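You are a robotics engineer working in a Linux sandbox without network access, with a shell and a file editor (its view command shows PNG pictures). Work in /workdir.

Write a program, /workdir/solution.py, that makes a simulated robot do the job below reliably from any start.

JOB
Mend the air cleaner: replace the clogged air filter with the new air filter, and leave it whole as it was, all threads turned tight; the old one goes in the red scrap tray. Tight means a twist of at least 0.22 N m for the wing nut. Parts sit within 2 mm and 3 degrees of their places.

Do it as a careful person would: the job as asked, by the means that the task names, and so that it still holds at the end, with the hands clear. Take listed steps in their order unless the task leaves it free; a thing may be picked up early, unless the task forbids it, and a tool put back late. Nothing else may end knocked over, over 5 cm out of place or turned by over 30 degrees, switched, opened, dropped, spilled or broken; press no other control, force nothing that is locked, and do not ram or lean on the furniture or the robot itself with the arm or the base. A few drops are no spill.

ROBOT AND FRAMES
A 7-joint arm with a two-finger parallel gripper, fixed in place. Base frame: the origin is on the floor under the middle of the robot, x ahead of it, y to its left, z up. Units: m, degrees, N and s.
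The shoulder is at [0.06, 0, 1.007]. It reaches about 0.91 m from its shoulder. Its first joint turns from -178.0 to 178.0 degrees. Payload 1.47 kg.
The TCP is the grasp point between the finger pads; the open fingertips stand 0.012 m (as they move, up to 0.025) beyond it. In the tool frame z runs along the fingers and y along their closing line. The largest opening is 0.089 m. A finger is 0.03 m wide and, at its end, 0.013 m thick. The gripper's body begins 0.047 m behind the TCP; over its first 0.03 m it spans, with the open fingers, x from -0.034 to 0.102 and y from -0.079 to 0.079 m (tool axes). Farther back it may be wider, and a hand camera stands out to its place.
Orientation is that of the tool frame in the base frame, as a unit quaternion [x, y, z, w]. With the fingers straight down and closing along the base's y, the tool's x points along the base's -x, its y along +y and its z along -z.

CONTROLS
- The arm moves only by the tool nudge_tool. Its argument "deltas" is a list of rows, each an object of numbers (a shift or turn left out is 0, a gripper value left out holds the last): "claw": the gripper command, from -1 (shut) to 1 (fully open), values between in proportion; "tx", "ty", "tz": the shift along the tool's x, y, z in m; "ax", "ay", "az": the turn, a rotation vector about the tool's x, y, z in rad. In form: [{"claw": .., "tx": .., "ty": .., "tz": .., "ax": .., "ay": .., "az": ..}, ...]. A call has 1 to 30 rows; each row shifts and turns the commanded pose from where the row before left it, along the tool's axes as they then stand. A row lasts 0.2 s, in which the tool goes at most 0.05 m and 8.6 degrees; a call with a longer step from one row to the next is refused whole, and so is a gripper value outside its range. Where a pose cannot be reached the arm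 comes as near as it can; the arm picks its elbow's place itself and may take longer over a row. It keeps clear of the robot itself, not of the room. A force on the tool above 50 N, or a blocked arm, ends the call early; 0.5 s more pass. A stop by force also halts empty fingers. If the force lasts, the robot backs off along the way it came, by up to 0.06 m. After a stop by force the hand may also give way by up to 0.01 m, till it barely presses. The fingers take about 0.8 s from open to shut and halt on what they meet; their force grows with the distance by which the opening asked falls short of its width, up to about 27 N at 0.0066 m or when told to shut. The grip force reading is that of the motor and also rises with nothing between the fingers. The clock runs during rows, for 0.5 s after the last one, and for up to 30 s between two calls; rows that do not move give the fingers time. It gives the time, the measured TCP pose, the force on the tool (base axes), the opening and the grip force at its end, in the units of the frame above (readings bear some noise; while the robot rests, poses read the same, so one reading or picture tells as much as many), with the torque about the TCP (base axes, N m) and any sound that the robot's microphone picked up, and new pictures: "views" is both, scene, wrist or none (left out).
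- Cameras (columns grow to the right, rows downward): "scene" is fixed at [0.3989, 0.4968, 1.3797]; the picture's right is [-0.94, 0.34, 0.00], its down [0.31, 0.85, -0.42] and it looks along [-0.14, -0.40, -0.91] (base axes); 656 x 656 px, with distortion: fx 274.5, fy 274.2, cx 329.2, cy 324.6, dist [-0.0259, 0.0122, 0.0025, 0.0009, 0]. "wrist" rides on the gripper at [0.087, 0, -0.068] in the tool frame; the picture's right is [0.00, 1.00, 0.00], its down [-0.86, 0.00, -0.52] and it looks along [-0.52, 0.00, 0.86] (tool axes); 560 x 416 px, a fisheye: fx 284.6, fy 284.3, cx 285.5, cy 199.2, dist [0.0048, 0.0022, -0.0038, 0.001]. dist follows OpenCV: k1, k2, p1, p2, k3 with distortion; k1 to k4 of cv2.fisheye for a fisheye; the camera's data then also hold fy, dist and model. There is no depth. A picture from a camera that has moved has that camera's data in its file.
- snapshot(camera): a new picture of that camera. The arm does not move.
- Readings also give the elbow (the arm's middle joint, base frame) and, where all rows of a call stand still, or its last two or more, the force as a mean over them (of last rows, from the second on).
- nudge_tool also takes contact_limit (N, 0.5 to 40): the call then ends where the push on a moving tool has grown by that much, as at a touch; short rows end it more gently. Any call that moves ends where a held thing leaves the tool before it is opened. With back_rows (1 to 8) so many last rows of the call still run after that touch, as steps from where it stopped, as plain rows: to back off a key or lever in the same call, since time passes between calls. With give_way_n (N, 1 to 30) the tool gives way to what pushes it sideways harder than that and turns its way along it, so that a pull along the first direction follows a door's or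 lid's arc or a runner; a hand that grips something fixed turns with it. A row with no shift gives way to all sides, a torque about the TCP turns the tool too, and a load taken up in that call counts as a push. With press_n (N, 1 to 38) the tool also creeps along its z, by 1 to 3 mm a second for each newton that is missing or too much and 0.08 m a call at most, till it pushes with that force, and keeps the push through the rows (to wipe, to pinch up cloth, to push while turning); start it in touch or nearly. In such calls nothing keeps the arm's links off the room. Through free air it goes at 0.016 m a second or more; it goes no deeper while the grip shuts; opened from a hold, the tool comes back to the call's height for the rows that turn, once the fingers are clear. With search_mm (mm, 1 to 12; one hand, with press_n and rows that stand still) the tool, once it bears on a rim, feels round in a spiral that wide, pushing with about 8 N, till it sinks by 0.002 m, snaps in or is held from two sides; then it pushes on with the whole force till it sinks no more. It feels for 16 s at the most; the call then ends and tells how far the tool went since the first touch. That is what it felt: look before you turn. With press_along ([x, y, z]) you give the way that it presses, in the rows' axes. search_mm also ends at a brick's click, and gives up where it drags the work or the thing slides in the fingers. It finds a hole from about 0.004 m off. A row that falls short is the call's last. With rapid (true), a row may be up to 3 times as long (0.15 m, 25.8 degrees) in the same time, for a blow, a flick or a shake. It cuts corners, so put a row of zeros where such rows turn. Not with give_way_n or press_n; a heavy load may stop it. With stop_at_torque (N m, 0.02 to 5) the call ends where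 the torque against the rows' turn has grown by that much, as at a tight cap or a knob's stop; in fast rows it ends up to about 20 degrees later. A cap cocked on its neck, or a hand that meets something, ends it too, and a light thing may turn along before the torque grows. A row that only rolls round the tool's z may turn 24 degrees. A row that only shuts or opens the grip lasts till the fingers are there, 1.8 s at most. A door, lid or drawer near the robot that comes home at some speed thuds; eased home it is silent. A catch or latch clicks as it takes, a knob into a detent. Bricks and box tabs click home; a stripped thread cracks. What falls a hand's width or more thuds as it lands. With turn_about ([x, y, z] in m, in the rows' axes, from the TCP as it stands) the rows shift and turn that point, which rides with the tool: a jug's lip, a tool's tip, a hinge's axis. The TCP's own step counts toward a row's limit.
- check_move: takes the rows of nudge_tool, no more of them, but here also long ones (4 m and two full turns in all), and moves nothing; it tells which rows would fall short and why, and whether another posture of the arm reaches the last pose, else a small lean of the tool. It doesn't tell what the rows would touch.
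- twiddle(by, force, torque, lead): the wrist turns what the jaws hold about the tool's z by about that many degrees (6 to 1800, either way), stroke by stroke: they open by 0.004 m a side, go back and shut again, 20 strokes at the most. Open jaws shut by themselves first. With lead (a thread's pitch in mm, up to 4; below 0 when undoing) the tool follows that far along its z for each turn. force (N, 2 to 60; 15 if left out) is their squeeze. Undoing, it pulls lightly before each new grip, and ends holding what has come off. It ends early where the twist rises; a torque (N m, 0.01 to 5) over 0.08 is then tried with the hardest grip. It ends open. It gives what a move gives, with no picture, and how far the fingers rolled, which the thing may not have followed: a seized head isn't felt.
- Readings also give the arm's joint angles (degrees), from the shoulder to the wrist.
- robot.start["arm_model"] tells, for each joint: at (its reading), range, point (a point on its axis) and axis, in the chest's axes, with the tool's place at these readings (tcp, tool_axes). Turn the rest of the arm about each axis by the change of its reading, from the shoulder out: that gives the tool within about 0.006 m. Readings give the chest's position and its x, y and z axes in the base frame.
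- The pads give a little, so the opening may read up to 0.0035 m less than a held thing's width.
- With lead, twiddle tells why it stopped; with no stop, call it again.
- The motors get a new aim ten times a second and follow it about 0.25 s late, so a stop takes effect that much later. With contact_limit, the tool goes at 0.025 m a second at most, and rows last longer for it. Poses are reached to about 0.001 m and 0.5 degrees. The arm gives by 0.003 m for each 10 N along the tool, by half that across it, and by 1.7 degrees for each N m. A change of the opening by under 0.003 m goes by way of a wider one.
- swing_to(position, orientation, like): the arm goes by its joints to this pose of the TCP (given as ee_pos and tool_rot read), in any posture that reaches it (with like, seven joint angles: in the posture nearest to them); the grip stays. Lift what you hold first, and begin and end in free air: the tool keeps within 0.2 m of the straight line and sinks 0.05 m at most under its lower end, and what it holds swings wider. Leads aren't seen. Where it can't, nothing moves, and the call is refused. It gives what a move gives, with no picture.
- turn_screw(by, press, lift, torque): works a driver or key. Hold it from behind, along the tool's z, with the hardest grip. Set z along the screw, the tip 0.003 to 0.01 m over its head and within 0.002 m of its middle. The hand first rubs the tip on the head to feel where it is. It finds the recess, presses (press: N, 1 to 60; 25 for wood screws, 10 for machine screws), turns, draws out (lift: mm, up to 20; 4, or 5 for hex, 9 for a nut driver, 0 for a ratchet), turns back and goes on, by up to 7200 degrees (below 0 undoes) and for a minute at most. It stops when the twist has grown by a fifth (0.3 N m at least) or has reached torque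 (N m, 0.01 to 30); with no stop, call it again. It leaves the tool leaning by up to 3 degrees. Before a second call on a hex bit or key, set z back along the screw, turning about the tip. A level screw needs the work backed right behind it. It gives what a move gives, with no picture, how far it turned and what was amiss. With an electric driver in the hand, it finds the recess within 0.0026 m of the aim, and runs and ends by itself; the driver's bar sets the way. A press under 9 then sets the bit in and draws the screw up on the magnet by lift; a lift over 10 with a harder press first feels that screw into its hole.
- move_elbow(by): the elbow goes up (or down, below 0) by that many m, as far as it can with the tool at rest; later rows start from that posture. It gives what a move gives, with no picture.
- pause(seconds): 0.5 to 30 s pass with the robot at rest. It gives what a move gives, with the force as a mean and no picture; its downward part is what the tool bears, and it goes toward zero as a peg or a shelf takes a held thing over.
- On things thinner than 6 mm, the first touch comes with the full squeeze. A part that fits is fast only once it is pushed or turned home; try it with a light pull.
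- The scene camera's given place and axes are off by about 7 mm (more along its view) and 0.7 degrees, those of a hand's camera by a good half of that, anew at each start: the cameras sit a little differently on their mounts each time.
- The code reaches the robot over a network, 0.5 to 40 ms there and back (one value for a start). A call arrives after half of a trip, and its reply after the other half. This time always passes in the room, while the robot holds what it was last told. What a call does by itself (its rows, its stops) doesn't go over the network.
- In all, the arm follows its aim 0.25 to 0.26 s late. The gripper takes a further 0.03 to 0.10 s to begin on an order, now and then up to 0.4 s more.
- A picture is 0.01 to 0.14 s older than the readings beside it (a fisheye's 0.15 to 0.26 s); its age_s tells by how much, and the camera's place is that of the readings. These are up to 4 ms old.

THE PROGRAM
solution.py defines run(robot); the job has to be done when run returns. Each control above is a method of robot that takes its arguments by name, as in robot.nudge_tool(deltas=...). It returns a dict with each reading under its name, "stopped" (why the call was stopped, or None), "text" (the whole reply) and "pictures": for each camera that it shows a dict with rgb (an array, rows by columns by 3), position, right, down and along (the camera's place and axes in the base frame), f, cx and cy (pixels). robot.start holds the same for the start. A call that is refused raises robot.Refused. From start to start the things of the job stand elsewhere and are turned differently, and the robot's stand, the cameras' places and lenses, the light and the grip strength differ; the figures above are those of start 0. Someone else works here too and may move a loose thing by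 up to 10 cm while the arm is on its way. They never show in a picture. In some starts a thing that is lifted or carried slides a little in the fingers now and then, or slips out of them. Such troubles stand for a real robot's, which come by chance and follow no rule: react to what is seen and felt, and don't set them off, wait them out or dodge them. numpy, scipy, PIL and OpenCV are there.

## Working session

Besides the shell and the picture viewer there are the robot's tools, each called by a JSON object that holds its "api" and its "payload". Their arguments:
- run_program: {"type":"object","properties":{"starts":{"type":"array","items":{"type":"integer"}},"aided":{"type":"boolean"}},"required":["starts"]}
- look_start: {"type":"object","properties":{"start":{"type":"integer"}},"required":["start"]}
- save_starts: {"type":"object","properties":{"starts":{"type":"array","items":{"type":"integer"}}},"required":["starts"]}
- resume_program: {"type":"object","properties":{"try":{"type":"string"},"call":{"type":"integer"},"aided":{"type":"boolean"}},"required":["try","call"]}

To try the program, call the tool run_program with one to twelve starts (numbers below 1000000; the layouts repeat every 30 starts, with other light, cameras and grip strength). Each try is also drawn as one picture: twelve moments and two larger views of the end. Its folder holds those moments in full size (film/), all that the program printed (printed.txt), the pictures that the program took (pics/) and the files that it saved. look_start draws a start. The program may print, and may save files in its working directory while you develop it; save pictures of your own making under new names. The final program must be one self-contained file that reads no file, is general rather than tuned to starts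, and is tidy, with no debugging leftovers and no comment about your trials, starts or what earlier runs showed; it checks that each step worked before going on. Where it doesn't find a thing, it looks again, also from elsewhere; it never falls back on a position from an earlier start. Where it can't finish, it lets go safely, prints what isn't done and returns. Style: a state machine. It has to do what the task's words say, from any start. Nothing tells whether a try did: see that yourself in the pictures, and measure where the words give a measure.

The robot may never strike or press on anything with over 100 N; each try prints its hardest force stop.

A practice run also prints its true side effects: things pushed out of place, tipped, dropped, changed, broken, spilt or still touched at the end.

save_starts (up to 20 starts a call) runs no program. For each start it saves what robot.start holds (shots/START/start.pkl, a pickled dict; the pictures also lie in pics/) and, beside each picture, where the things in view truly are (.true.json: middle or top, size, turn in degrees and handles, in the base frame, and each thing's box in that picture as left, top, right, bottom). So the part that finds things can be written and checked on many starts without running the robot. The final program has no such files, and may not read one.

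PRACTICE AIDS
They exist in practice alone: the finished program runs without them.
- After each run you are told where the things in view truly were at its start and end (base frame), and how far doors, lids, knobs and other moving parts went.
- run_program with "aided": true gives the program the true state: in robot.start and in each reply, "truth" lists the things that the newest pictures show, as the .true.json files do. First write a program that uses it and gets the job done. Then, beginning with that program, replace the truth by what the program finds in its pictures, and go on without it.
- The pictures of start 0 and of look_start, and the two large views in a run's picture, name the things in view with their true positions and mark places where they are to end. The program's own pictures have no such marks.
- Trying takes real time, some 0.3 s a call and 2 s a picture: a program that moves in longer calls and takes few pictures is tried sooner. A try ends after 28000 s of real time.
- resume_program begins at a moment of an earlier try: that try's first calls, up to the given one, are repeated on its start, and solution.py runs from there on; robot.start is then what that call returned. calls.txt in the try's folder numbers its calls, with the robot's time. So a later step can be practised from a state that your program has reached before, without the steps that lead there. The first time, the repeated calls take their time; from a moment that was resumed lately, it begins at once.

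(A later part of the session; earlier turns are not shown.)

```bash
cd /workdir && cat src/60_hands.py
```

```text
# ---------------------------------------------------------------- handling the parts

AZIMUTHS = np.arange(0.0, 360.0, 15.0)
LEANS = (0, 5, -5, 10, -10, 15, 20, 25, 30, 35, 40, 45, 50)
WIDE_LEANS = np.arange(-55.0, 81.0, 5.0)
SEARCH = [np.zeros(3)] + [radius * heading(deg) for radius, gap in ((0.0015, 60), (0.003, 45)) for deg in range(0, 360, gap)]


@dataclass
class Hold:
    """A part in the fingers."""

    kind: Kind
    grip: Grip
    foot: np.ndarray            # in the tool's axes
    lean: float                 # that of the hand when the part is upright
    fallen: bool = False        # taken up as it lay
    bias: np.ndarray = 0.0      # the camera's error in foot and lean

    def base(self, lean):
        """The point under the part's middle and level with its lowest point, in the tool's axes, at a lean of the hand."""
        upright, up = down(0, self.lean), down(0, lean)[2]
        corners = (np.vstack(self.kind.solids) - self.kind.middle) @ upright
        return self.foot + self.kind.middle @ upright + up * (corners @ up).min()


def comfort(clear):
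    """What the room around the hand is worth."""
    return np.minimum(clear, 0.025) + 3 * np.minimum(clear, 0.008)


def cramp(clear):
    """What it costs that the forearm's middle comes so near to something."""
    return np.where(clear > 0.015, 3 * np.maximum(FOREARM_R + 0.005 - clear, 0), np.inf)


class Handler:
    """Finds, picks, carries, sets down and inserts the parts around the cleaner."""

    def __init__(self, arm, axis, bench):
        self.arm, self.axis, self.bench = arm, axis, bench
        self.places = {}
        self.hold = None
        self.tried = []         # the hand's poses at the grasps that have not led on

    def note(self, kind, pose):
        self.places[kind] = pose
        self.bench.put(kind, kind.solids, pose)

    def tried_near(self, places):
        return sum(np.linalg.norm((places - point)[..., :2], axis=-1) < 0.035 for point, _ in self.tried)

    def review(self, view, but=None):
        """Follows the things on the bench that someone has moved, and tells whether there were any."""
        moved = False
        for kind, pose in list(self.places.items()):
            if kind is not but and kind in self.bench.things:
                seen = find_part(kind, view, self.bench, pose, 0.16)
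                if seen is not None and flat(seen, pose) > (0.035 if kind is SCRAP_TRAY else 0.01):
                    self.note(kind, seen)
                    moved = True
        return moved

    def stance(self, kind, feet, bonus=0.0, azimuths=AZIMUTHS):
        """Of these places and azimuths, the one that leaves the hand most room with least lean: foot, az, lean."""
        arm, hold, room = self.arm, self.hold, self.bench.room(self.bench.heights(kind))
        hand = np.vstack([PALM, finger_points((hold.grip if hold else kind.grip).opening)])
        over, bonus = at(self.axis, CARRY_Z), np.broadcast_to(bonus, len(feet))
        fallen = hold is not None and hold.fallen
        best = (-np.inf, None)
        for lean in sorted(WIDE_LEANS, key=lambda lean: abs(lean - hold.lean)) if fallen else [hold.lean] if hold else LEANS:
            cost = abs(lean) * (0.01 if kind is WING_NUT and not hold else 0.0006)
            cost += 0.004 * max(abs(lean - hold.lean) - kind.rocks, 0) if fallen else 0
            for az in azimuths:
                tcp = self.tcp_for(feet, az, lean) if hold else feet + kind.grip.offset(az, lean)
                roll = arm.roll_at(tcp, az)
                score = bonus - cost - 0.00003 * abs(roll) - 0.0005 * max(abs(lean) - 35, 0) * abs(np.sin(np.radians(roll)))
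                fine = (abs(roll) <= MAX_ROLL) & (arm.span(tcp, az, lean) <= EASY_SPAN) & (score + comfort(1.0) > best[0])
                fine &= tcp[:, 2] + (PALM @ down(az, lean)[2]).min() > BENCH_Z + 0.006
                if kind is not WING_NUT and not fallen:
                    fine &= (abs(arm.roll_at(over, az)) <= MAX_ROLL) & (abs(arm.roll_at(over, az) - roll) < 90)
                    fine &= arm.span(over, az, lean) <= FULL_SPAN
                if fine.any():
                    score = score[fine] + comfort(room(tcp[fine][:, None] + hand @ down(az, lean).T).min(1))
                    score -= cramp(room(arm.forearm(tcp[fine], az, lean)).min(1))
                    if score.max() > best[0]:
                        best = (score.max(), (feet[fine][np.argmax(score)], az, lean))
        if best[1] is None:
            raise Trouble(f"the hand cannot get at a place for the {kind.name}")
        return best[1]

    def parking(self, kind):
        """A free place that is near the cleaner and in easy reach."""
        spots, margins = self.bench.free_spots(kind.radius, kind)
        if not len(spots):
            raise Trouble(f"no room for the {kind.name}")
        far = np.linalg.norm((spots - self.axis)[:, :2], axis=1)
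        strain = np.maximum(self.arm.span(spots + kind.grip.offset(0, 0), 0, 0) - EASY_SPAN + 0.015, 0)
        margins = np.minimum(margins, 0.07 if self.hold and self.hold.fallen else 0.02) - 0.05 * self.tried_near(spots)
        return self.stance(kind, spots, margins - 0.04 * far - (3.0 if kind is WING_NUT else 0.2) * strain)

    def cruise(self):
        """The height at which the hand crosses the bench."""
        return CARRY_Z + (0.025 if self.hold and self.hold.fallen else 0.0)

    def in_front(self, point, z):
        """A point at that height, brought forward from the board to the cleaner's line."""
        back = self.bench.grid.rot[:, 1]
        return at(point - back * max((at(point, 0) - self.axis) @ back, 0.0), z)

    def go(self, point, az, lean):
        self.keep()
        self.arm.go(self.arm.within_reach(point, az, lean), az, lean)

    def rise(self):
        """Goes up, warily until the fingers are clear of what is around them."""
        arm = self.arm
        clear = max(arm.pos[2] + 0.025, STUD_TOP + 0.03 if flat(arm.pos, self.axis) < 0.04 else 0.0)
        if clear < self.cruise() - 0.015 and arm.feel(at(arm.pos, clear), arm.az, arm.lean, 12.0, step=0.005):
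            raise Trouble("the hand is held back")
        if arm.pos[2] < self.cruise() - 0.005:
            self.go(at(arm.pos, self.cruise()), arm.az, arm.lean)

    def travel(self, point, az, lean):
        """Goes up, across with little lean and warily down to a point. Wide turns are made away from the board."""
        arm, z = self.arm, self.cruise()
        if flat(point, arm.pos) > 0.015 or abs(arm.turn_to(point, az)) > 25 or abs(lean - arm.lean) > 3:
            self.rise()
            slight = np.clip(lean, -30, 35)
            if abs(arm.lean) > 37:
                self.go(arm.pos, arm.az, np.clip(arm.lean, -30, 35))
            if abs(arm.turn_to(point, az)) > 25:
                place = self.in_front(max(arm.pos, point, key=lambda end: flat(end, self.axis)) if self.hold else self.axis, z)
                if flat(arm.pos, place) > 0.03:
                    self.go(place, arm.az, arm.lean)
                self.go(place, az, slight)
            for leg in sorted({slight, lean}, key=abs):
                self.go(at(point, max(z, point[2])), az, leg)
        self.keep()
        if point[2] < min(arm.pos[2], z) - 0.01:
            if arm.feel(point, az, lean, 5.0, step=0.005):
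                raise Trouble("something is in the hand's way")
        elif np.linalg.norm(point - arm.pos) > 0.003 or abs(wrap(az - arm.az)) > 2:
            arm.go(point, az, lean)

    def view_from(self, place):
        """A picture from over a place, the hand turned the way that has room."""
        point = self.in_front(at(place, 0), self.cruise())
        az = self.arm.az if abs(self.arm.roll_at(point, self.arm.az)) < 100 else self.arm.bearing(point)
        lean = self.arm.least_lean(point, az)
        self.travel(self.arm.within_reach(point, az, lean), az, lean)
        return self.check_hold() if self.hold else self.arm.look()

    def lookouts(self, kind):
        """The place where a thing last was, then places along the bench."""
        along = self.bench.grid.rot[:, 0]
        last = [at(self.places[kind], 0)] if kind in self.places else []
        return last + [self.axis + shift * along for shift in (-0.12, 0.12, 0.0, -0.26, 0.3)]

    def locate(self, kind):
        """Looks for a thing that stands on the bench."""
        for place in self.lookouts(kind):
            pose = find_part(kind, self.view_from(place), self.bench, place, 0.25)
            if pose is not None:
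                self.note(kind, pose)
                return pose
        raise Trouble(f"the {kind.name} does not stand in sight")

    def look_round(self, place):
        """Pictures of a place from three sides."""
        arm, views = self.arm, []
        point = self.in_front(place, CARRY_Z + 0.025)
        for roll in sorted((-75, 0, 75), reverse=bool(arm.roll_at(arm.pos, arm.az) > 0)):
            az = arm.bearing(point) - roll
            lean = arm.least_lean(point, az)
            (self.go if views else self.travel)(arm.within_reach(point, az, lean), az, lean)
            views.append(arm.look())
        return views

    def search(self, kind):
        """Looks for a lost part, however it lies; gives its turn, its foot and whether it stands on the bench."""
        for place in self.lookouts(kind):
            for _ in range(2):
                views = self.look_round(place)
                self.review(views[1], kind)
                pose = find_standing(kind, views, self.bench, place)
                if pose is not None and not self.tried_near(pose):
                    self.note(kind, pose)
                    return turn(UP, pose[2]), at(pose, BENCH_Z), True
                rot, foot, merit = find_fallen(kind, views, self.bench, place)
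                near, place = flat(foot + rot @ kind.middle, place) < 0.06, foot + rot @ kind.middle
                if merit > 0.4 and near:
                    self.places[kind] = place
                    return rot, foot, False
                if merit < 0.2:
                    break
        raise Trouble(f"the {kind.name} is not in sight")

    def pick(self, kind):
        """Picks a standing part off the bench, looking again on the way down."""
        arm, pose = self.arm, self.places[kind]
        for _ in range(6):
            azimuths = pose[2] + np.array([0.0, 180.0]) if kind is WING_NUT else AZIMUTHS
            foot, az, lean = self.stance(kind, at(pose, BENCH_Z)[None], azimuths=azimuths)
            for height in (0.11, 0.045):
                self.travel(arm.within_reach(foot + kind.grip.offset(az, lean) + height * UP, az, lean), az, lean)
                view = arm.look()
                seen = find_part(kind, view, self.bench, pose, 0.15)
                if seen is None:
                    pose = self.locate(kind)
                    break
                turned_by = wrap(seen[2] - az, 180) if kind is WING_NUT else 0
                moved, pose, foot = flat(seen, pose), seen, at(seen, BENCH_Z)
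                self.note(kind, pose)
                if moved > 0.012 or abs(turned_by) > 12 or (height > 0.1 and self.review(view, kind)):
                    break
                az += turned_by
            else:
                return self.grasp(kind, foot, az, lean)
        raise Trouble(f"the {kind.name} does not stay in place")

    def grasp(self, kind, foot, az, lean):
        """Takes a standing part by its usual grip and lifts it."""
        arm, grip = self.arm, kind.grip
        tcp = foot + grip.offset(az, lean)
        self.tried.append((tcp, down(az, lean)))
        self.travel(tcp + 0.04 * UP, az, lean)
        arm.open(grip.opening)
        arm.settle(tcp + 0.028 * UP, az, lean, 0.001)
        if arm.feel(tcp, az, lean, 3.0, step=0.004):
            raise Trouble(f"the fingers struck something at the {kind.name}")
        arm.settle(tcp, az, lean)
        arm.shut()
        if abs(arm.gap - grip.width) > min(0.004, 0.6 * grip.width):
            raise Trouble(f"the fingers did not close on the {kind.name}")
        self.hold = Hold(kind, grip, arm.rot.T @ (foot - arm.pos) * [1, 0, 1], arm.lean)
        self.tried.clear()
        self.bench.things.pop(kind, None)
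        seen = self.sight_hold(arm.look())
        if seen is not None:
            self.hold.bias = seen - [*self.hold.foot, self.hold.lean]
        self.lift()

    def ways_to_hold(self, kind, rot, foot):
        """The grasps of a fallen part, each as its cost, its hold and the hand's point, azimuth and lean."""
        axis = rot[:, 2]
        first = azimuth(axis if abs(axis[2]) < 0.9 or kind is not WING_NUT else rot[:, 0])
        ends = [(axis, foot)] + [(-axis, foot + FILTER_H * axis)] * (kind.traces is FILTER)
        for (axis, foot), grip, az in product(ends, kind.grips, first + AZIMUTHS):
            closing = down(az)[:, 1]
            misfit = np.degrees(np.arcsin(abs(axis @ closing)) if grip.across is None else np.arccos(abs(rot[:, grip.across] @ closing)))
            tilt = np.degrees(np.arctan2(axis @ heading(az), axis[2]))
            for lean in WIDE_LEANS[WIDE_LEANS <= 55] if misfit <= grip.misfit else ():
                against = wrap(lean + tilt)
                if grip.leans[0] <= abs(against) <= grip.leans[1]:
                    height, pad = grip.meeting(against)
                    left = max(abs(against - np.clip(against, -30, 70)) - kind.rocks, 0)
                    cost = 0.0005 * (abs(lean) + misfit) + 0.0001 * abs(against) + (0.0025 * left if misfit < 25 else 0.04)
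                    upright = against if misfit < 25 else lean
                    hold = Hold(kind, grip, pad - height * down(0, upright)[2], upright, fallen=True)
                    yield cost, hold, foot + height * axis - down(az, lean) @ pad, az, lean

    def rescue(self, kind, rot, foot):
        """Takes up a fallen part by the grasp that has most room and lets it be stood up best."""
        arm, room = self.arm, self.bench.room(self.bench.heights(kind))

        def clear(points):
            return min(room(points).min(), points[..., 2].min() - BENCH_Z)

        def worth(cost, hold, tcp, az, lean):
            hand = down(az, lean)
            path = tcp - np.array([0.0, 0.03, 0.065])[:, None, None] * hand[:, 2]
            if abs(arm.roll_at(tcp, az)) > MAX_ROLL or arm.span(tcp, az, lean) > FULL_SPAN:
                return -np.inf
            palm, fingers = clear(path + PALM @ hand.T), clear(path + finger_points(hold.grip.opening) @ hand.T)
            tried = sum(np.linalg.norm(tcp - point) < 0.015 and np.trace(hand.T @ turned_to) > 2.85 for point, turned_to in self.tried)
            cost += 0.05 * tried + cramp(clear(arm.forearm(tcp, az, lean)))
            return comfort(palm) + 10 * min(fingers, 0.003) - cost if palm > 0.003 and fingers > -0.006 else -np.inf

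        score, hold, tcp, az, lean = max(((worth(*way), *way[1:]) for way in self.ways_to_hold(kind, rot, foot)), key=lambda way: way[0])
        if score == -np.inf:
            raise Trouble(f"the hand cannot get at the {kind.name}")
        self.tried.append((tcp, down(az, lean)))
        ready = tcp - 0.065 * down(az, lean)[:, 2]
        arm.open(hold.grip.opening)
        self.travel(ready, az, lean)
        arm.settle(ready, az, lean, 0.001)
        if arm.feel(tcp, az, lean, 2.0, step=0.003) and np.linalg.norm(arm.pos - tcp) > 0.006:
            arm.feel(ready, az, lean, 10.0, step=0.005)
            raise Trouble(f"the fingers struck something at the {kind.name}")
        arm.shut()
        self.hold = hold
        self.bench.things.pop(kind, None)
        self.lift()

    def holding(self):
        return self.hold is not None and self.arm.gap > 0.4 * self.hold.grip.width

    def keep(self):
        if self.hold and not self.holding():
            raise Slip(f"the {self.hold.kind.name} is not in the fingers")

    def sight_hold(self, view):
        """The foot and the lean of the held part as its outline gives them, or None."""
        arm, hold = self.arm, self.hold
        if hold.kind is WING_NUT or hold.fallen:
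            return None

        def place(values, *_):
            return arm.rot @ down(0, values[3]).T, arm.pos + arm.rot @ values[:3]

        for slide in (0, 0.01, 0.02):
            guess = np.r_[hold.foot - slide * arm.rot[2], hold.lean] + hold.bias
            values, agrees = fit(place, [(view, hold.kind.traces)], guess, [0.004, 0.001, 0.004, 4], (10, 6, 3, 2))
            if agrees > hold.kind.least:
                return values
        return None

    def check_hold(self):
        """Makes sure that the part is still in the fingers and follows a slide; gives the picture."""
        arm, hold = self.arm, self.hold
        view = arm.look()
        self.keep()
        seen = self.sight_hold(view)
        if seen is not None:
            seen -= hold.bias
            if np.linalg.norm(seen[:3] - hold.foot) > 0.0012 or abs(seen[3] - hold.lean) > 1.5:
                hold.foot, hold.lean = seen[:3] * [1, 0, 1], seen[3]
        view.fingers += [solid @ (arm.rot @ down(0, hold.lean).T).T + self.foot() for solid in hold.kind.solids]
        return view

    def lift(self):
        self.rise()
        self.check_hold()

    def tcp_for(self, foot, az, lean=None):
        lean = self.hold.lean if lean is None else lean
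        return foot - down(az, lean) @ self.hold.base(lean)

    def foot(self):
        return self.arm.pos + self.arm.rot @ self.hold.foot

    def carry(self, foot, az, lean):
        """Brings the held part over a point; gives a picture."""
        tcp = self.tcp_for(foot, az, lean)
        self.travel(self.arm.within_reach(at(tcp, max(tcp[2], self.cruise())), az, lean), az, lean)
        return self.check_hold()

    def release(self):
        arm, hold = self.arm, self.hold
        self.places[hold.kind], self.hold = self.foot(), None
        arm.open(max(hold.grip.opening, 0.02))
        if hold.grip.beside:
            arm.feel(arm.pos - 0.07 * arm.rot[:, 2], arm.az, arm.lean, 10.0, step=0.005)
        self.rise()

    def lower(self):
        """Goes straight down until something bears the held part."""
        arm = self.arm
        arm.feel(at(arm.pos, self.tcp_for(at(arm.pos, BENCH_Z - 0.01), arm.az, arm.lean)[2]), arm.az, arm.lean, 2.0, step=0.004)

    def withdraw(self):
        """Opens the fingers a little and takes the hand up."""
        if self.hold:
            self.places[self.hold.kind], self.hold = self.foot(), None
        self.arm.open(min(self.arm.gap + 0.015, FULL_GAP))
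        self.rise()

    def set_down(self, foot, az, lean):
        """Lowers the held part until it bears, and lets go."""
        arm, name = self.arm, self.hold.kind.name
        self.travel(self.tcp_for(foot + 0.025 * UP, az, lean), az, lean)
        self.check_hold()
        lean = lean if self.hold.fallen else self.hold.lean
        tcp = self.tcp_for(foot, az, lean)
        if not arm.feel(tcp - 0.02 * UP, az, lean, 2.0):
            raise Trouble(f"the {name} did not touch down")
        if arm.pos[2] > tcp[2] + 0.015:
            raise Trouble(f"something is in the way of the {name}")
        self.release()

    def park(self):
        """Sets the held part down on a free place of the bench; gives that place."""
        for _ in range(4):
            foot, az, lean = self.parking(self.hold.kind)
            if not self.review(self.carry(foot, az, lean)):
                break
        self.set_down(foot, az, lean)
        return np.array([foot[0], foot[1], az])

    def scrap(self):
        """Sets the held part down in the middle of the tray."""
        for _ in range(4):
            foot, az, lean = self.stance(self.hold.kind, at(self.places[SCRAP_TRAY], TRAY_FLOOR)[None])
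            seen = find_part(SCRAP_TRAY, self.carry(foot, az, lean), self.bench, foot, 0.2)
            self.note(SCRAP_TRAY, self.locate(SCRAP_TRAY) if seen is None else seen)
            if flat(self.places[SCRAP_TRAY], foot) < 0.012:
                return self.set_down(foot, az, lean)
        raise Trouble("the scrap tray does not stay in place")

    def insert(self):
        """Lowers the held part over the stud to its seat, feeling round for the way in, and lets go."""
        arm, az, kind = self.arm, self.arm.az, self.hold.kind
        self.carry(at(self.axis, STUD_TOP + 0.02), az, self.hold.lean)
        arm.settle(self.tcp_for(at(self.axis, STUD_TOP + 0.02), az), az, self.hold.lean, 0.002)
        if arm.feel(self.tcp_for(at(self.axis, kind.seat + 0.028), az), az, self.hold.lean, 4.0, step=0.005):
            raise Trouble(f"the {kind.name} caught on the stud")
        for offset in SEARCH:
            self.check_hold()
            arm.settle(self.tcp_for(at(self.axis + offset, kind.seat + 0.024), az), az, self.hold.lean)
            arm.feel(self.tcp_for(at(self.axis + offset, kind.seat - 0.004), az), az, self.hold.lean, 4.0)
            self.check_hold()
            if self.foot()[2] < kind.seat + 0.003:
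                return self.release()
            arm.go(arm.pos + 0.012 * UP)
        raise Trouble(f"the {kind.name} does not go down on its seat")
```

```bash
cd /workdir && cat src/70_job.py
```

```text
# ---------------------------------------------------------------- the job

UNDO, DO_UP = -1, 1
STROKE_END = 90.0
ON_HUB, PINCH_GAP = 0.0342, 0.008
NEXT_STEP = {
    (OLD_FILTER, LID, WING_NUT): "unscrew",
    (OLD_FILTER, LID): "remove_cover",
    (OLD_FILTER,): "scrap_old",
    (): "fit_filter",
    (NEW_FILTER,): "fit_cover",
    (NEW_FILTER, LID): "start_nut",
    (NEW_FILTER, LID, WING_NUT): "tighten",
}


class Job:
    """The state machine: each state is a method that does one step, checks it and names the next."""

    def __init__(self, robot):
        self.robot, self.arm = robot, Arm(robot)
        self.cleaner = self.tray = self.hands = None
        self.views = []
        self.stack = (OLD_FILTER, LID, WING_NUT)
        self.part = None
        self.tight_z = None

    def run(self):
        state, visits, troubles = "survey", Counter(), Counter()
        while state != "done":
            visits[state] += 1
            if visits[state] > 24 or max(troubles.values(), default=0) > 3:
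                names = ", ".join(kind.name for kind in self.stack) or "nothing"
                print(f"Not done: stopped at the step '{state}'. On the cleaner: {names}.")
                return
            try:
                state = getattr(self, state)()
            except (Trouble, self.robot.Refused) as trouble:
                print(f"{state}: {trouble}")
                troubles[self.stack, self.part, str(trouble)] += 1
                if self.hands:
                    self.let_go(isinstance(trouble, Slip))
                state = "recover" if self.part else state
        print("The air cleaner is mended.")

    def let_go(self, slipped):
        """Puts down what the fingers hold, on a free place or else where it is, and takes the hand up."""
        hands = self.hands
        for step in (hands.lift, hands.park, hands.lower, hands.withdraw):
            try:
                if step == hands.withdraw or (hands.holding() and not slipped):
                    step()
            except (Trouble, self.robot.Refused) as trouble:
                print(f"{step.__name__}: {trouble}")
                slipped = isinstance(trouble, Slip)

    def restack(self, stack):
        """Records what is on the cleaner and gives the step that follows from it."""
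        self.stack = stack
        parts = [solid + (kind.seat - BENCH_Z) * UP for kind in stack for solid in kind.solids]
        self.hands.bench.put("cleaner", BASE + parts, self.cleaner)
        return NEXT_STEP[stack]

    def take_on(self, kind):
        """Makes a part the one in work; it no longer counts as being on the cleaner."""
        self.part = kind
        self.hands.places.setdefault(kind, self.hands.axis)
        self.restack(tuple(other for other in self.stack if other is not kind))

    def survey(self):
        """Finds the scrap tray with the scene camera, and the cleaner beside it with the hand's camera."""
        arm = self.arm
        scene = View(self.robot.snapshot(camera="scene")["pictures"]["scene"])
        guesses = [place for score, place, _ in find_trays(scene, arm.shoulder, 0.95, 3)
                   if score > 0.35 and 0.3 < flat(place, arm.shoulder) < 0.9]
        guesses += [arm.shoulder + 0.55 * heading(deg) for deg in (0, 40, 80, 120, -40, -80, -120)]
        arm.go(at(arm.pos, max(arm.pos[2], 1.12)))
        for guess in guesses:
            bearing = arm.bearing(guess)
            arm.swing(arm.within_reach(at(guess, 1.10) - 0.055 * heading(bearing), bearing, 22), bearing, 22)
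            self.views = [arm.look()]
            score, tray, yaw = find_trays(self.views[0], guess, 0.4)[0]
            self.cleaner = find_cleaner(self.views[0], tray) if score > 0.6 else None
            if self.cleaner is not None:
                self.tray = np.array([tray[0], tray[1], yaw])
                return "measure"
        raise Trouble("the air cleaner is not in sight")

    def measure(self):
        """Looks at the cleaner from all round, which fixes its axis and how the camera sits on the hand."""
        arm, views = self.arm, []
        for z, roll in ((1.02, 0), (0.96, 130), (0.90, 90), (0.90, 0), (0.90, -90), (0.96, -130)):
            point, az = at(self.cleaner, z), arm.bearing(self.cleaner) - roll
            lean = arm.least_lean(point, az)
            arm.go(arm.within_reach(point, az, lean), az, lean)
            views.append(arm.look())

        def place(values, view, part):
            view.remount(values[:6])
            return turn(UP, values[8 if part is PLATE else 9]), at(values[6:8], BENCH_Z if part is PLATE else WING_NUT.seat)

        spread = [0.004] * 3 + [0.007] * 3 + [0.01, 0.01, 5, 10]
        rough, _ = fit(place, [(view, PLATE) for view in views], [0] * 6 + [*self.cleaner, 0], spread, (12, 6, 3))
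        nut = best_standing(views[3], NUT, [[*rough[6:8], yaw] for yaw in range(0, 180, 30)], WING_NUT.seat, 0.4)
        if nut is None:
            raise Trouble("the wing nut does not show on the cleaner")
        sights = [(view, part) for view in views for part in (PLATE, NUT)]
        values, agrees = fit(place, sights, [*rough[:9], nut[2]], spread, (5, 3, 2, 2))
        if agrees < 0.6:
            raise Trouble("the views of the cleaner do not agree")
        arm.mount, self.cleaner = values[:6], values[6:9]
        self.views += views
        for view in self.views:
            view.remount(arm.mount)
        return "chart"

    def chart(self):
        """Charts the bench from the views so far, with the tray and the new filter on it."""
        axis = at(self.cleaner, 0)
        bench = Bench(axis, self.cleaner[2])
        self.hands = Handler(self.arm, axis, bench)
        self.hands.note(SCRAP_TRAY, self.tray)
        self.restack(self.stack)
        bench.chart(self.views)
        for view in self.views[1:]:
            pose = find_part(NEW_FILTER, view, bench, axis, 0.4)
            if pose is not None:
                self.hands.note(NEW_FILTER, pose)
                break
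        else:
            self.hands.locate(NEW_FILTER)
        bench.chart(self.views)
        return "unscrew"

    def nut_on_stud(self):
        """The height and the wings' azimuth of the nut on the stud, or None. Glare may call for a second look."""
        arm, axis = self.arm, self.hands.axis
        first = np.clip(arm.roll_at(axis, arm.az), -MAX_ROLL, MAX_ROLL)
        for roll in (first, first - np.copysign(70, first)):
            self.hands.travel(at(axis, 0.915), arm.bearing(axis) - roll, 0)
            if arm.gap < 0.04:
                arm.open(0.05)
            seen = find_on_axis(WING_NUT, arm.look(), axis)
            if seen is not None:
                return seen
        return None

    def pinch_nut(self, sense):
        """Pinches the wings of the nut on the stud, the wrist at the start of a stroke; gives the TCP's height."""
        arm, axis = self.arm, self.hands.axis
        seen = self.nut_on_stud()
        if seen is None:
            raise Trouble("the wing nut is not on the stud")
        z, wings = seen
        az = arm.bearing(axis) - sense * (wrap(sense * arm.roll_at(axis, wings) + 50, 180) - 50)
        arm.go(at(axis, 0.915), az, 0)
        arm.open(PINCH_GAP)
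        arm.settle(at(axis, z + ON_HUB + 0.012), az, 0)
        met = arm.feel(at(axis, z + ON_HUB - 0.004), az, 0, 2.0, step=0.001)
        if not met or abs(arm.pos[2] - z - ON_HUB) > 0.003:
            raise Trouble("the fingertips did not come down on the nut's hub")
        height = arm.pos[2] + 0.001
        self.regrip(height, az)
        return height

    def regrip(self, height, az):
        self.arm.settle(at(self.hands.axis, height), az, 0, 0.0006)
        self.arm.shut()
        if abs(self.arm.gap - BY_WINGS.width) > 0.002:
            raise Trouble("the fingers did not close on the nut's wings")

    def next_stroke(self, sense, height):
        """Lets go of the wings, rolls back by half a turn and pinches them again."""
        az = self.arm.az + 180 * sense
        self.arm.open(0.05)
        self.arm.roll(-180 * sense)
        self.regrip(height, az)

    def stroke_left(self, sense):
        return STROKE_END - sense * self.arm.roll_at(self.hands.axis, self.arm.az)

    def nut_is_caught(self):
        """Tries the pinched nut with a light pull."""
        arm, start = self.arm, self.arm.pos[2]
        for pulls in range(1, 7):
            arm.rows([{"tz": -0.0015}])
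            if arm.weight() > 3.0:
                arm.rows([{"tz": 0.0015 * pulls}])
                return True
            if arm.pos[2] > start + 0.003:
                break
        return False

    def unscrew(self):
        arm, hands = self.arm, self.hands
        self.take_on(WING_NUT)
        height = self.pinch_nut(UNDO)
        self.tight_z = self.tight_z or height
        for strokes in range(24):
            if height > self.tight_z + 0.004 and not self.nut_is_caught():
                hands.hold = Hold(WING_NUT, BY_WINGS, np.array([0, 0, ON_HUB + 0.001]), 0.0)
                hands.lift()
                hands.note(WING_NUT, hands.park())
                return "remove_cover"
            if strokes:
                self.next_stroke(UNDO, height)
            stroke, near_end = self.stroke_left(UNDO), height > self.tight_z + 0.003
            stopped = arm.roll(-stroke, stop_at_torque=0.25) if near_end else arm.roll(-stroke)
            if not near_end and (stopped or arm.gap > BY_WINGS.width + 0.003):
                raise Trouble("the wings slipped in the fingers")
            height += PITCH * (stroke - self.stroke_left(UNDO)) / 360
        raise Trouble("the wing nut does not come off")

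    def is_seated(self, kind):
        """Whether a picture shows the part in its place on the cleaner."""
        if kind is WING_NUT:
            return self.nut_on_stud() is not None
        seen = find_on_axis(kind, self.hands.view_from(self.hands.axis), self.hands.axis)
        return seen is not None and abs(seen[0] - kind.seat) < 0.0035

    def is_scrapped(self, rot, foot):
        """Whether the clogged filter, lying so, is wholly in the tray."""
        tray = self.hands.places[SCRAP_TRAY]
        corners = (BARREL @ rot.T + foot - at(tray, TRAY_FLOOR)) @ turn(UP, tray[2])
        return corners[:, 2].min() < 0.007 and (abs(corners[:, :2]) < [TRAY_X + 0.003, TRAY_Y + 0.003]).all()

    def remove_cover(self):
        hands = self.hands
        self.take_on(LID)
        if not self.is_seated(LID):
            raise Trouble("the cover is not on its seat")
        _, az, lean = hands.parking(LID)
        hands.grasp(LID, at(hands.axis, LID.seat), az, lean)
        hands.note(LID, hands.park())
        return "scrap_old"

    def scrap_old(self):
        hands = self.hands
        self.take_on(OLD_FILTER)
        if not self.is_seated(OLD_FILTER):
            raise Trouble("the clogged filter is not on its seat")
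        _, az, lean = hands.stance(OLD_FILTER, at(hands.places[SCRAP_TRAY], TRAY_FLOOR)[None])
        hands.grasp(OLD_FILTER, at(hands.axis, OLD_FILTER.seat), az, lean)
        hands.scrap()
        view = self.arm.look()
        hands.bench.mark(OLD_FILTER, view)
        if likeness(OLD_FILTER, [view], np.eye(3), hands.places[OLD_FILTER] + OLD_FILTER.middle) < 0.3:
            raise Trouble("the clogged filter does not stand where it was set down")
        return self.scrapped()

    def scrapped(self):
        self.hands.bench.put("scrap", [turned((0.04, 0), (0.04, 0.076))], self.hands.places[OLD_FILTER])
        return "fit_filter"

    def fit_part(self, kind):
        self.take_on(kind)
        self.hands.pick(kind)
        self.hands.insert()
        return self.restack(self.stack + (kind,))

    def fit_filter(self):
        return self.fit_part(NEW_FILTER)

    def fit_cover(self):
        return self.fit_part(LID)

    def start_nut(self):
        arm, hands = self.arm, self.hands
        self.take_on(WING_NUT)
        hands.pick(WING_NUT)
        if abs(hands.hold.lean) > 2:
            raise Trouble("the wing nut must be taken anew with the hand upright")
        az = arm.bearing(hands.axis) + 140
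        hands.carry(at(hands.axis, STUD_TOP), az, 0)
        hands.travel(hands.tcp_for(at(hands.axis, STUD_TOP + 0.015), az), az, 0)
        for offset in SEARCH[:7]:
            hands.check_hold()
            arm.settle(hands.tcp_for(at(hands.axis + offset, STUD_TOP + 0.009), az), az, 0)
            if not arm.feel(hands.tcp_for(at(hands.axis + offset, STUD_TOP - 0.004), az), az, 0, 2.0, step=0.001):
                raise Trouble("the wing nut did not meet the stud")
            arm.rows([{"tz": 0.001}])
            arm.roll(280, step=12, stop_at_torque=0.2)
            if self.nut_is_caught():
                hands.release()
                return self.restack(self.stack + (WING_NUT,))
            arm.go(arm.pos + 0.008 * UP)
        raise Trouble("the wing nut does not take the thread")

    def tighten(self):
        arm = self.arm
        height = self.pinch_nut(DO_UP)
        for _ in range(24):
            stroke = self.stroke_left(DO_UP)
            while self.stroke_left(DO_UP) > 5:
                step = 22.5 if height > self.tight_z + 0.0015 else 8
                if not arm.roll(self.stroke_left(DO_UP), step, stop_at_torque=0.2):
                    break
                if self.snug():
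                    arm.open(0.03)
                    return "inspect"
            height = max(height - PITCH * stroke / 360, self.tight_z)
            self.next_stroke(DO_UP, height)
        raise Trouble("the wing nut does not get tight")

    def snug(self):
        """Turns on by small steps while the nut resists, and tells whether it became tight."""
        arm = self.arm
        for steps in range(1, 11):
            arm.roll(5)
            twist = arm.twist()
            if twist > TIGHT:
                return True
            if twist < 0.1 and steps >= 3:
                break
        return False

    def inspect(self):
        seen = self.nut_on_stud()
        if seen is None or seen[0] > WING_NUT.seat + 0.002:
            raise Trouble("the wing nut is not down on the cover")
        self.hands.rise()
        return "done"

    def recover(self):
        """Finds out where the part in work is, and takes it up and sets it right if it has fallen."""
        hands, kind = self.hands, self.part
        self.take_on(kind)
        hands.bench.things.pop(kind, None)
        if flat(hands.places[kind], hands.axis) < 0.08 and self.is_seated(kind):
            return self.restack(self.stack + (kind,))
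        rot, foot, stands = hands.search(kind)
        if kind is OLD_FILTER and self.is_scrapped(rot, foot):
            return self.scrapped()
        if kind is not OLD_FILTER and stands:
            return NEXT_STEP[self.stack]
        hands.rescue(kind, rot, foot)
        (hands.scrap if kind is OLD_FILTER else hands.park)()
        return "recover"


def run(robot):
    Job(robot).run()
```

```bash
cd /workdir && cat dev/wrap.py dev/ed.py dev/ev.sh dev/f.sh dev/mki.sh; cat dev/pv.py; ls runs; cat /tmp/t36.py /tmp/t31.py /tmp/t24.py
```

```text
# ---- development logging
import pickle as _pk, traceback as _tb, inspect as _ins, time as _time
_log=open('log.txt','w'); _views=[]; _n=[0]; _truth={}
def _say(*a): print(*a,file=_log,flush=True)
def _f(v,k=1e3,d=1): return '['+' '.join(f'{x*k:.{d}f}' for x in v)+']'
def _stack(): return '/'.join(f.function for f in _ins.stack(0)[2:12][::-1] if f.function not in('run','rows','call','<module>','_call','_run_code','_run_module_code','run_path','_run_module_as_main','_look','_fit','<listcomp>','_lift2','_rel2','_carry2'))
_c=Arm.call
def _call(self,control,**k):
    r=_c(self,control,**k); n=self.now; _n[0]+=1
    d=k.get('deltas'); o={a:b for a,b in k.items() if a not in('deltas','position','orientation','like')}
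    _say(f"{_n[0]+1} t={n['t']} {_stack()} {len(d) if d else control} {o or ''} p={_f(self.pos)} az={wrap(self.az):.1f} L={self.lean:.1f} gap={self.gap*1e3:.1f} ff={n['finger_force']} F={_f(n.get('mean force',n['contact_force']),1)} Tz={n['ft_torque'][2]} q3={n['joint angles'][2]:.0f} q7={n['joint angles'][6]:.0f}",('STOP '+r[:90]) if r else '', ('HEARD '+str(n['heard'])) if n.get('heard') else '')
    if n.get('truth') and k.get('views'):
        for t in n['truth']:
            if t['name'] in('wing nut','air cleaner cover','new air filter','clogged air filter','red scrap tray'):
                s=(tuple(t['centre']),t['yaw'],t['tilt'])
                rel=self.rot.T@(np.array(t['centre'])-self.pos); held=np.linalg.norm(rel)<.05 and n['finger_force']>5
                if _truth.get(t['name'])!=s: _truth[t['name']]=s; _say('   HELD' if held else '   TRUE',t['name'],_f(rel) if held else _f(t['centre'],d=0),'yaw',t['yaw'],'tilt',t['tilt'])
    return r
Arm.call=_call
_l=Arm.look
def _look(self):
    v=_l(self); _views.append(dict(call=_n[0]+1,where=_stack(),picture=v.picture,fingers=v.fingers,mount=self.mount,pos=self.pos,rot=self.rot,gap=self.gap,truth=self.now.get('truth'))); return v
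Arm.look=_look
_fit0=fit
def fit(place,sights,guess,spread,reaches):
    x,q=_fit0(place,sights,guess,spread,reaches)
    if q>.3 and 'find_fallen' not in _stack(): _say('   fit','/'.join(_stack().split('/')[-2:]),np.round(x,4).tolist(),round(q,2))
    return x,q
_ff=find_fallen
def find_fallen(kind,views,bench,around):
    r=_ff(kind,views,bench,around); c=r[1]+r[0]@kind.middle
    for d in _views[-3:]: d['drop']=(kind.name,around,{getattr(k,'name',k):s for k,s in bench.things.items()})
    _say('   FOUND',kind.name,_f(c,d=0),'tilt',round(np.degrees(np.arccos(r[0][2,2]))),'toward',round(azimuth(r[0][:,2])),'merit',round(r[2],2),'from axis',round(flat(c,bench.grid.middle)*1e3)); return r
_lift=Handler.lift
def _lift2(self):
    h=self.hold
    if h.fallen: _say('   RESCUE',h.kind.name,'grip',h.kind.grips.index(h.grip),'against',round(h.lean),'lean',round(self.arm.lean),'gap',round(self.arm.gap*1e3,1))
    return _lift(self)
Handler.lift=_lift2
_rel=Handler.release
def _rel2(self):
    if self.hold.fallen: _say('   LETGO lean',round(self.arm.lean),'of',round(self.hold.lean))
    return _rel(self)
Handler.release=_rel2
_print=print
def print(*a,**k):
    if 'file' not in k: _say('   PRINT',*a)
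    if 'file' in k or not ('test drop' in a[0]): _print(*a,**k)
def run(robot):
    job=Job(robot)
    try: job.run()
    except Exception: _say(_tb.format_exc()); print(_tb.format_exc()[-400:])
    finally:
        for v in _views: v['picture']={k:x for k,x in v['picture'].items() if k!='rgb'}
        _pk.dump(dict(views=_views,cleaner=job.cleaner,mount=job.arm.mount,bench=job.hands and (job.hands.bench.like,job.hands.bench.unlike)),open('log.pkl','wb'))
def sub(f,a,b,n=1):
    f='/workdir/src/'+f if '/' not in f else f
    s=open(f).read(); assert a in s,(f,a); open(f,'w').write(s.replace(a,b,n))
def cut(f,a,b,new):
    f='/workdir/src/'+f if '/' not in f else f
    s=open(f).read(); i=s.index(a); j=s.index(b,i) if b else len(s); open(f,'w').write(s[:i]+new+s[j:])
#!/bin/bash
# ev.sh run : events
awk '/^[0-9]+ t=/{n=$1} /^DROP|FOUND|RESCUE|LETGO|PRINT|Error|Traceback/{print n, $0} /TRUE/{if($NF>8)print n,$0}' runs/$1/log.txt | sed -E 's/ +/ /g; s/; the commanded pose.*//' | cut -c1-${2:-130}
#!/bin/bash
awk -v a=$2 -v b=$3 '/^[0-9]+ t=/{n=$1} n>=a&&n<=b' runs/$1/log.txt | grep -E "^[0-9]|HELD|${5:-HELD}" | sed -E "s/ ff=[0-9.]+//; s/\{'views': 'wrist'\}//; s/'contact_limit'/cl/; s/stopped in //; s/t=[0-9.]+ //; s/ Tz=-?0\.0[0-9]?//; s/([0-9]+) [a-z_]+\//\1 /; s/; the commanded.*//; s/the force on the tool changed.*/touch/; s/ +/ /g" | cut -c1-${4:-170}
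#!/bin/bash
# mki.sh SEED 'DROPS dict'
cd /workdir; (cat src/*.py dev/wrap.py; echo "SEED=$1"; echo "DROPS=$2"; cat dev/inject.py) > solution.py; python3 -c "import ast;ast.parse(open('solution.py').read())"
import sys,glob,time; sys.path.insert(0,'/workdir/dev')
from cam import load,true
exec(''.join(open(f).read() for f in sorted(glob.glob('/workdir/src/[0-4]*.py'))))
np.set_printoptions(precision=4, suppress=True, linewidth=170)
STARTS=[31,32,33,36,37,42,43,47,49,52,55,58]
def pics(s): return sorted(glob.glob(f'/workdir/runs/010_start{s}/pics/*wrist.png'))[1:]
def draw(view,items,box=None,sc=3,pad=15):
    pts=[(view.project(p),c) for p,c in items if len(p)]
    if box is None:
        a=np.vstack([p for p,c in pts]); box=np.r_[np.maximum(a.min(0)-pad,0),a.max(0)+pad].astype(int)
    x0,y0,x1,y1=box
    im=cv2.resize(view.rgb[y0:y1,x0:x1,::-1].astype(np.uint8),None,fx=sc,fy=sc,interpolation=cv2.INTER_CUBIC)
    for p,c in pts:
        for u in p: cv2.circle(im,tuple(np.round(((u-[x0,y0]+.5)*sc-.5)*16).astype(int).tolist()),14,c,-1,cv2.LINE_AA,4)
    return im
def sheet(ims,cols,out='/tmp/m.png'):
    h=max(i.shape[0] for i in ims); w=max(i.shape[1] for i in ims); rows=(len(ims)+cols-1)//cols
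    M=np.zeros((rows*h,cols*w,3),np.uint8)
    for k,im in enumerate(ims): M[k//cols*h:k//cols*h+im.shape[0],k%cols*w:k%cols*w+im.shape[1]]=im
    cv2.imwrite(out,M)
import pickle
S11=[32,33,36,42,55,34,35,38,39,50,59]
def views11(s): return [View(p,None,f) for p,f,_ in pickle.load(open(f'/workdir/runs/011_start{s}/log.pkl','rb'))]
def runlog(r):
    L=pickle.load(open(f'/workdir/runs/{r}/log.pkl','rb')); fs=sorted(glob.glob(f'/workdir/runs/{r}/pics/*wrist.png'),key=lambda f:int(f.split('/')[-1].split('_')[0]))[1:]
    assert len(fs)==len(L['views']),(len(fs),len(L['views']))
    for d,f in zip(L['views'],fs): d['file']=f
    return L
def mkview(L,d):
    p=dict(d['picture']); p['rgb']=cv2.imread(d['file'])[:,:,::-1].copy(); return View(p,L['mount'],d['fingers'])
def mkbench(L):
    b=Bench(at(L['cleaner'],0),L['cleaner'][2]); b.like,b.unlike=L['bench']; return b
def tr(d,name):
    return next((t for t in d['truth'] or [] if t['name']==name),None)
def overlay(v,part,rot,shift,**k): return draw(v,[(t.seen(v,rot,shift)[0],(0,0,255)) for t in part],**k)
def cases(name,runs=None):
    for r in runs or [f'016_start{s}' for s in (40,41,42,44,45,46,48,51)]:
        L=runlog(r); ds=[d for d in L['views'] if 'drop' in d]
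        for k in range(0,len(ds),3):
            if ds[k]['drop'][0]!=name: continue
            t=next((tr(d,name) for d in ds[k:k+3][::-1] if tr(d,name)),None)
            if t and t['centre'][2]>0.7:
                b=mkbench(L); b.things={ {x.name:x for x in (WING_NUT,LID,NEW_FILTER,OLD_FILTER,SCRAP_TRAY)}.get(n,n):s for n,s in ds[k]['drop'][2].items()}
                yield r[-2:],[mkview(L,d) for d in ds[k:k+3]],b,ds[k]['drop'][1],t
003_start0
004_start0
005_start0
006_start0
007_start0
008_start0
009_start0
010_start31
010_start32
010_start33
010_start36
010_start37
010_start42
010_start43
010_start47
010_start49
010_start52
010_start55
010_start58
011_start32
011_start33
011_start34
011_start35
011_start36
011_start38
011_start39
011_start42
011_start50
011_start54
011_start55
011_start59
012_start32
012_start36
012_start39
012_start42
013_start42
014_start32
014_start33
014_start36
014_start39
015_start30
015_start31
015_start33
015_start34
015_start35
015_start36
015_start37
015_start38
016_start40
016_start41
016_start42
016_start44
016_start45
016_start46
016_start48
016_start51
017_start40
017_start44
018_start41
018_start45
018_start46
018_start48
019_start41
020_start41
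021_start41
022_start60
022_start61
022_start62
022_start63
022_start64
022_start65
022_start66
022_start67
022_start68
022_start69
022_start70
022_start71
023_start72
023_start73
023_start74
023_start75
023_start76
023_start77
023_start78
023_start79
023_start80
023_start81
023_start82
023_start83
024_start73
025_start73
025_start74
025_start84
025_start85
025_start86
025_start87
025_start88
025_start89
025_start90
025_start91
025_start92
025_start93
exec(open('/workdir/dev/pv.py').read())
for r in sys.argv[1:]:
    r=r[5:]; L=runlog(r); b=mkbench(L); out=[]
    T=next(tr(d,'red scrap tray') for d in L['views'] if tr(d,'red scrap tray'))
    for d in L['views'][7:]:
        if not(d['where'].endswith('pick') or 'carry' in d['where']): continue
        v=mkview(L,d); p=np.array(T['centre']); res=[]
        for k in range(3):
            score,place,yaw=find_trays(v,p,.16)[0]
            corners = box((-TRAY_X, TRAY_X), (-TRAY_Y, TRAY_Y), [TRAY_H]) @ turn(UP, yaw).T + place
            if not(score>.65 and v.shows(corners).sum()>=2) or flat(place,p)<.035: break
            res.append((round(score,2),int(v.shows(corners).sum()),round(flat(place,T['centre'])*1e3))); p=place
        if res: out.append((d['call'],res))
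    print(r[-2:],out[:3],flush=True)
exec(open('/workdir/dev/pv.py').read())
out=[]
for r in sys.argv[1:]:
    r=r[5:]; L=runlog(r); b=mkbench(L); b.put('cleaner',BASE,L['cleaner'])
    for d in L['views']:
        if d['where']=='scrap_old':
            v=mkview(L,d); t=tr(d,'clogged air filter'); c=np.array(t['centre']); T=b.tint(v)
            cap=np.median(v.sample(T,ring(.022,0)[0]+c+[0,0,.035]),0)
            tray=np.array(tr(d,'red scrap tray')['centre']); fl=v.sample(T,at(tray,.744)+ring(.048,0)[0]); 
            b.mark(OLD_FILTER,v)
            print(r[-2:],'cap',cap.round(2),'tray min red',np.percentile(fl[:,0],30).round(2),'like',round(likeness(OLD_FILTER,[v],np.eye(3),c),2))
import re
exec(open('/workdir/dev/pv.py').read()); exec(open('/workdir/src/50_arm.py').read())
a=Arm.__new__(Arm); a.shoulder=np.array([0.06,0,1.007])
for r in sys.argv[1:]:
    L=pickle.load(open(f'{r}/log.pkl','rb')); b=mkbench(L); room=b.room(b.heights())
    s0=pickle.load(open(f'/workdir/shots/{int(r.split("start")[1])%30}/start.pkl','rb')) if 0 else None
    out=[]
    for l in open(f'{r}/log.txt'):
        m=re.match(r'(\d+) t=\S+ (\S+) .*p=\[(\S+) (\S+) (\S+)\] az=(\S+) L=(\S+)',l)
        if m:
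            p=np.array([float(m[k]) for k in (3,4,5)])/1e3; c=room(a.forearm(p,float(m[6]),float(m[7]))).min()-FOREARM_R
            out.append((round(c*1e3),int(m[1]),m[2][-30:],round(float(m[7]))))
    sh=(a.shoulder-b.grid.middle)@b.grid.rot
    print(r[5:],'shoulder in bench',sh[:2].round(2),sorted(out)[:1] if 'start45' not in r else [o[:2]+o[3:] for o in out if o[0]<15])
```

```bash
cd /workdir && for r in runs/022_* runs/023_* runs/025_*; do echo -n "$r: "; grep "TRUE red scrap tray" $r/log.txt | awk '{print $5,$6}' | uniq | tr '\n' ' '; echo; done | awk 'NF>3'; cat runs/025_start84/printed.txt | head -40; ls runs/025_start84
```

```text
fit_cover: the cover does not stay in place
fit_cover: the cover does not stay in place
fit_cover: the cover does not stay in place
fit_cover: the cover does not stay in place
Not done: stopped at the step 'recover'. On the cleaner: new filter.
calls.txt
film
film.png
log.pkl
log.txt
pics
printed.txt
solution.py
```

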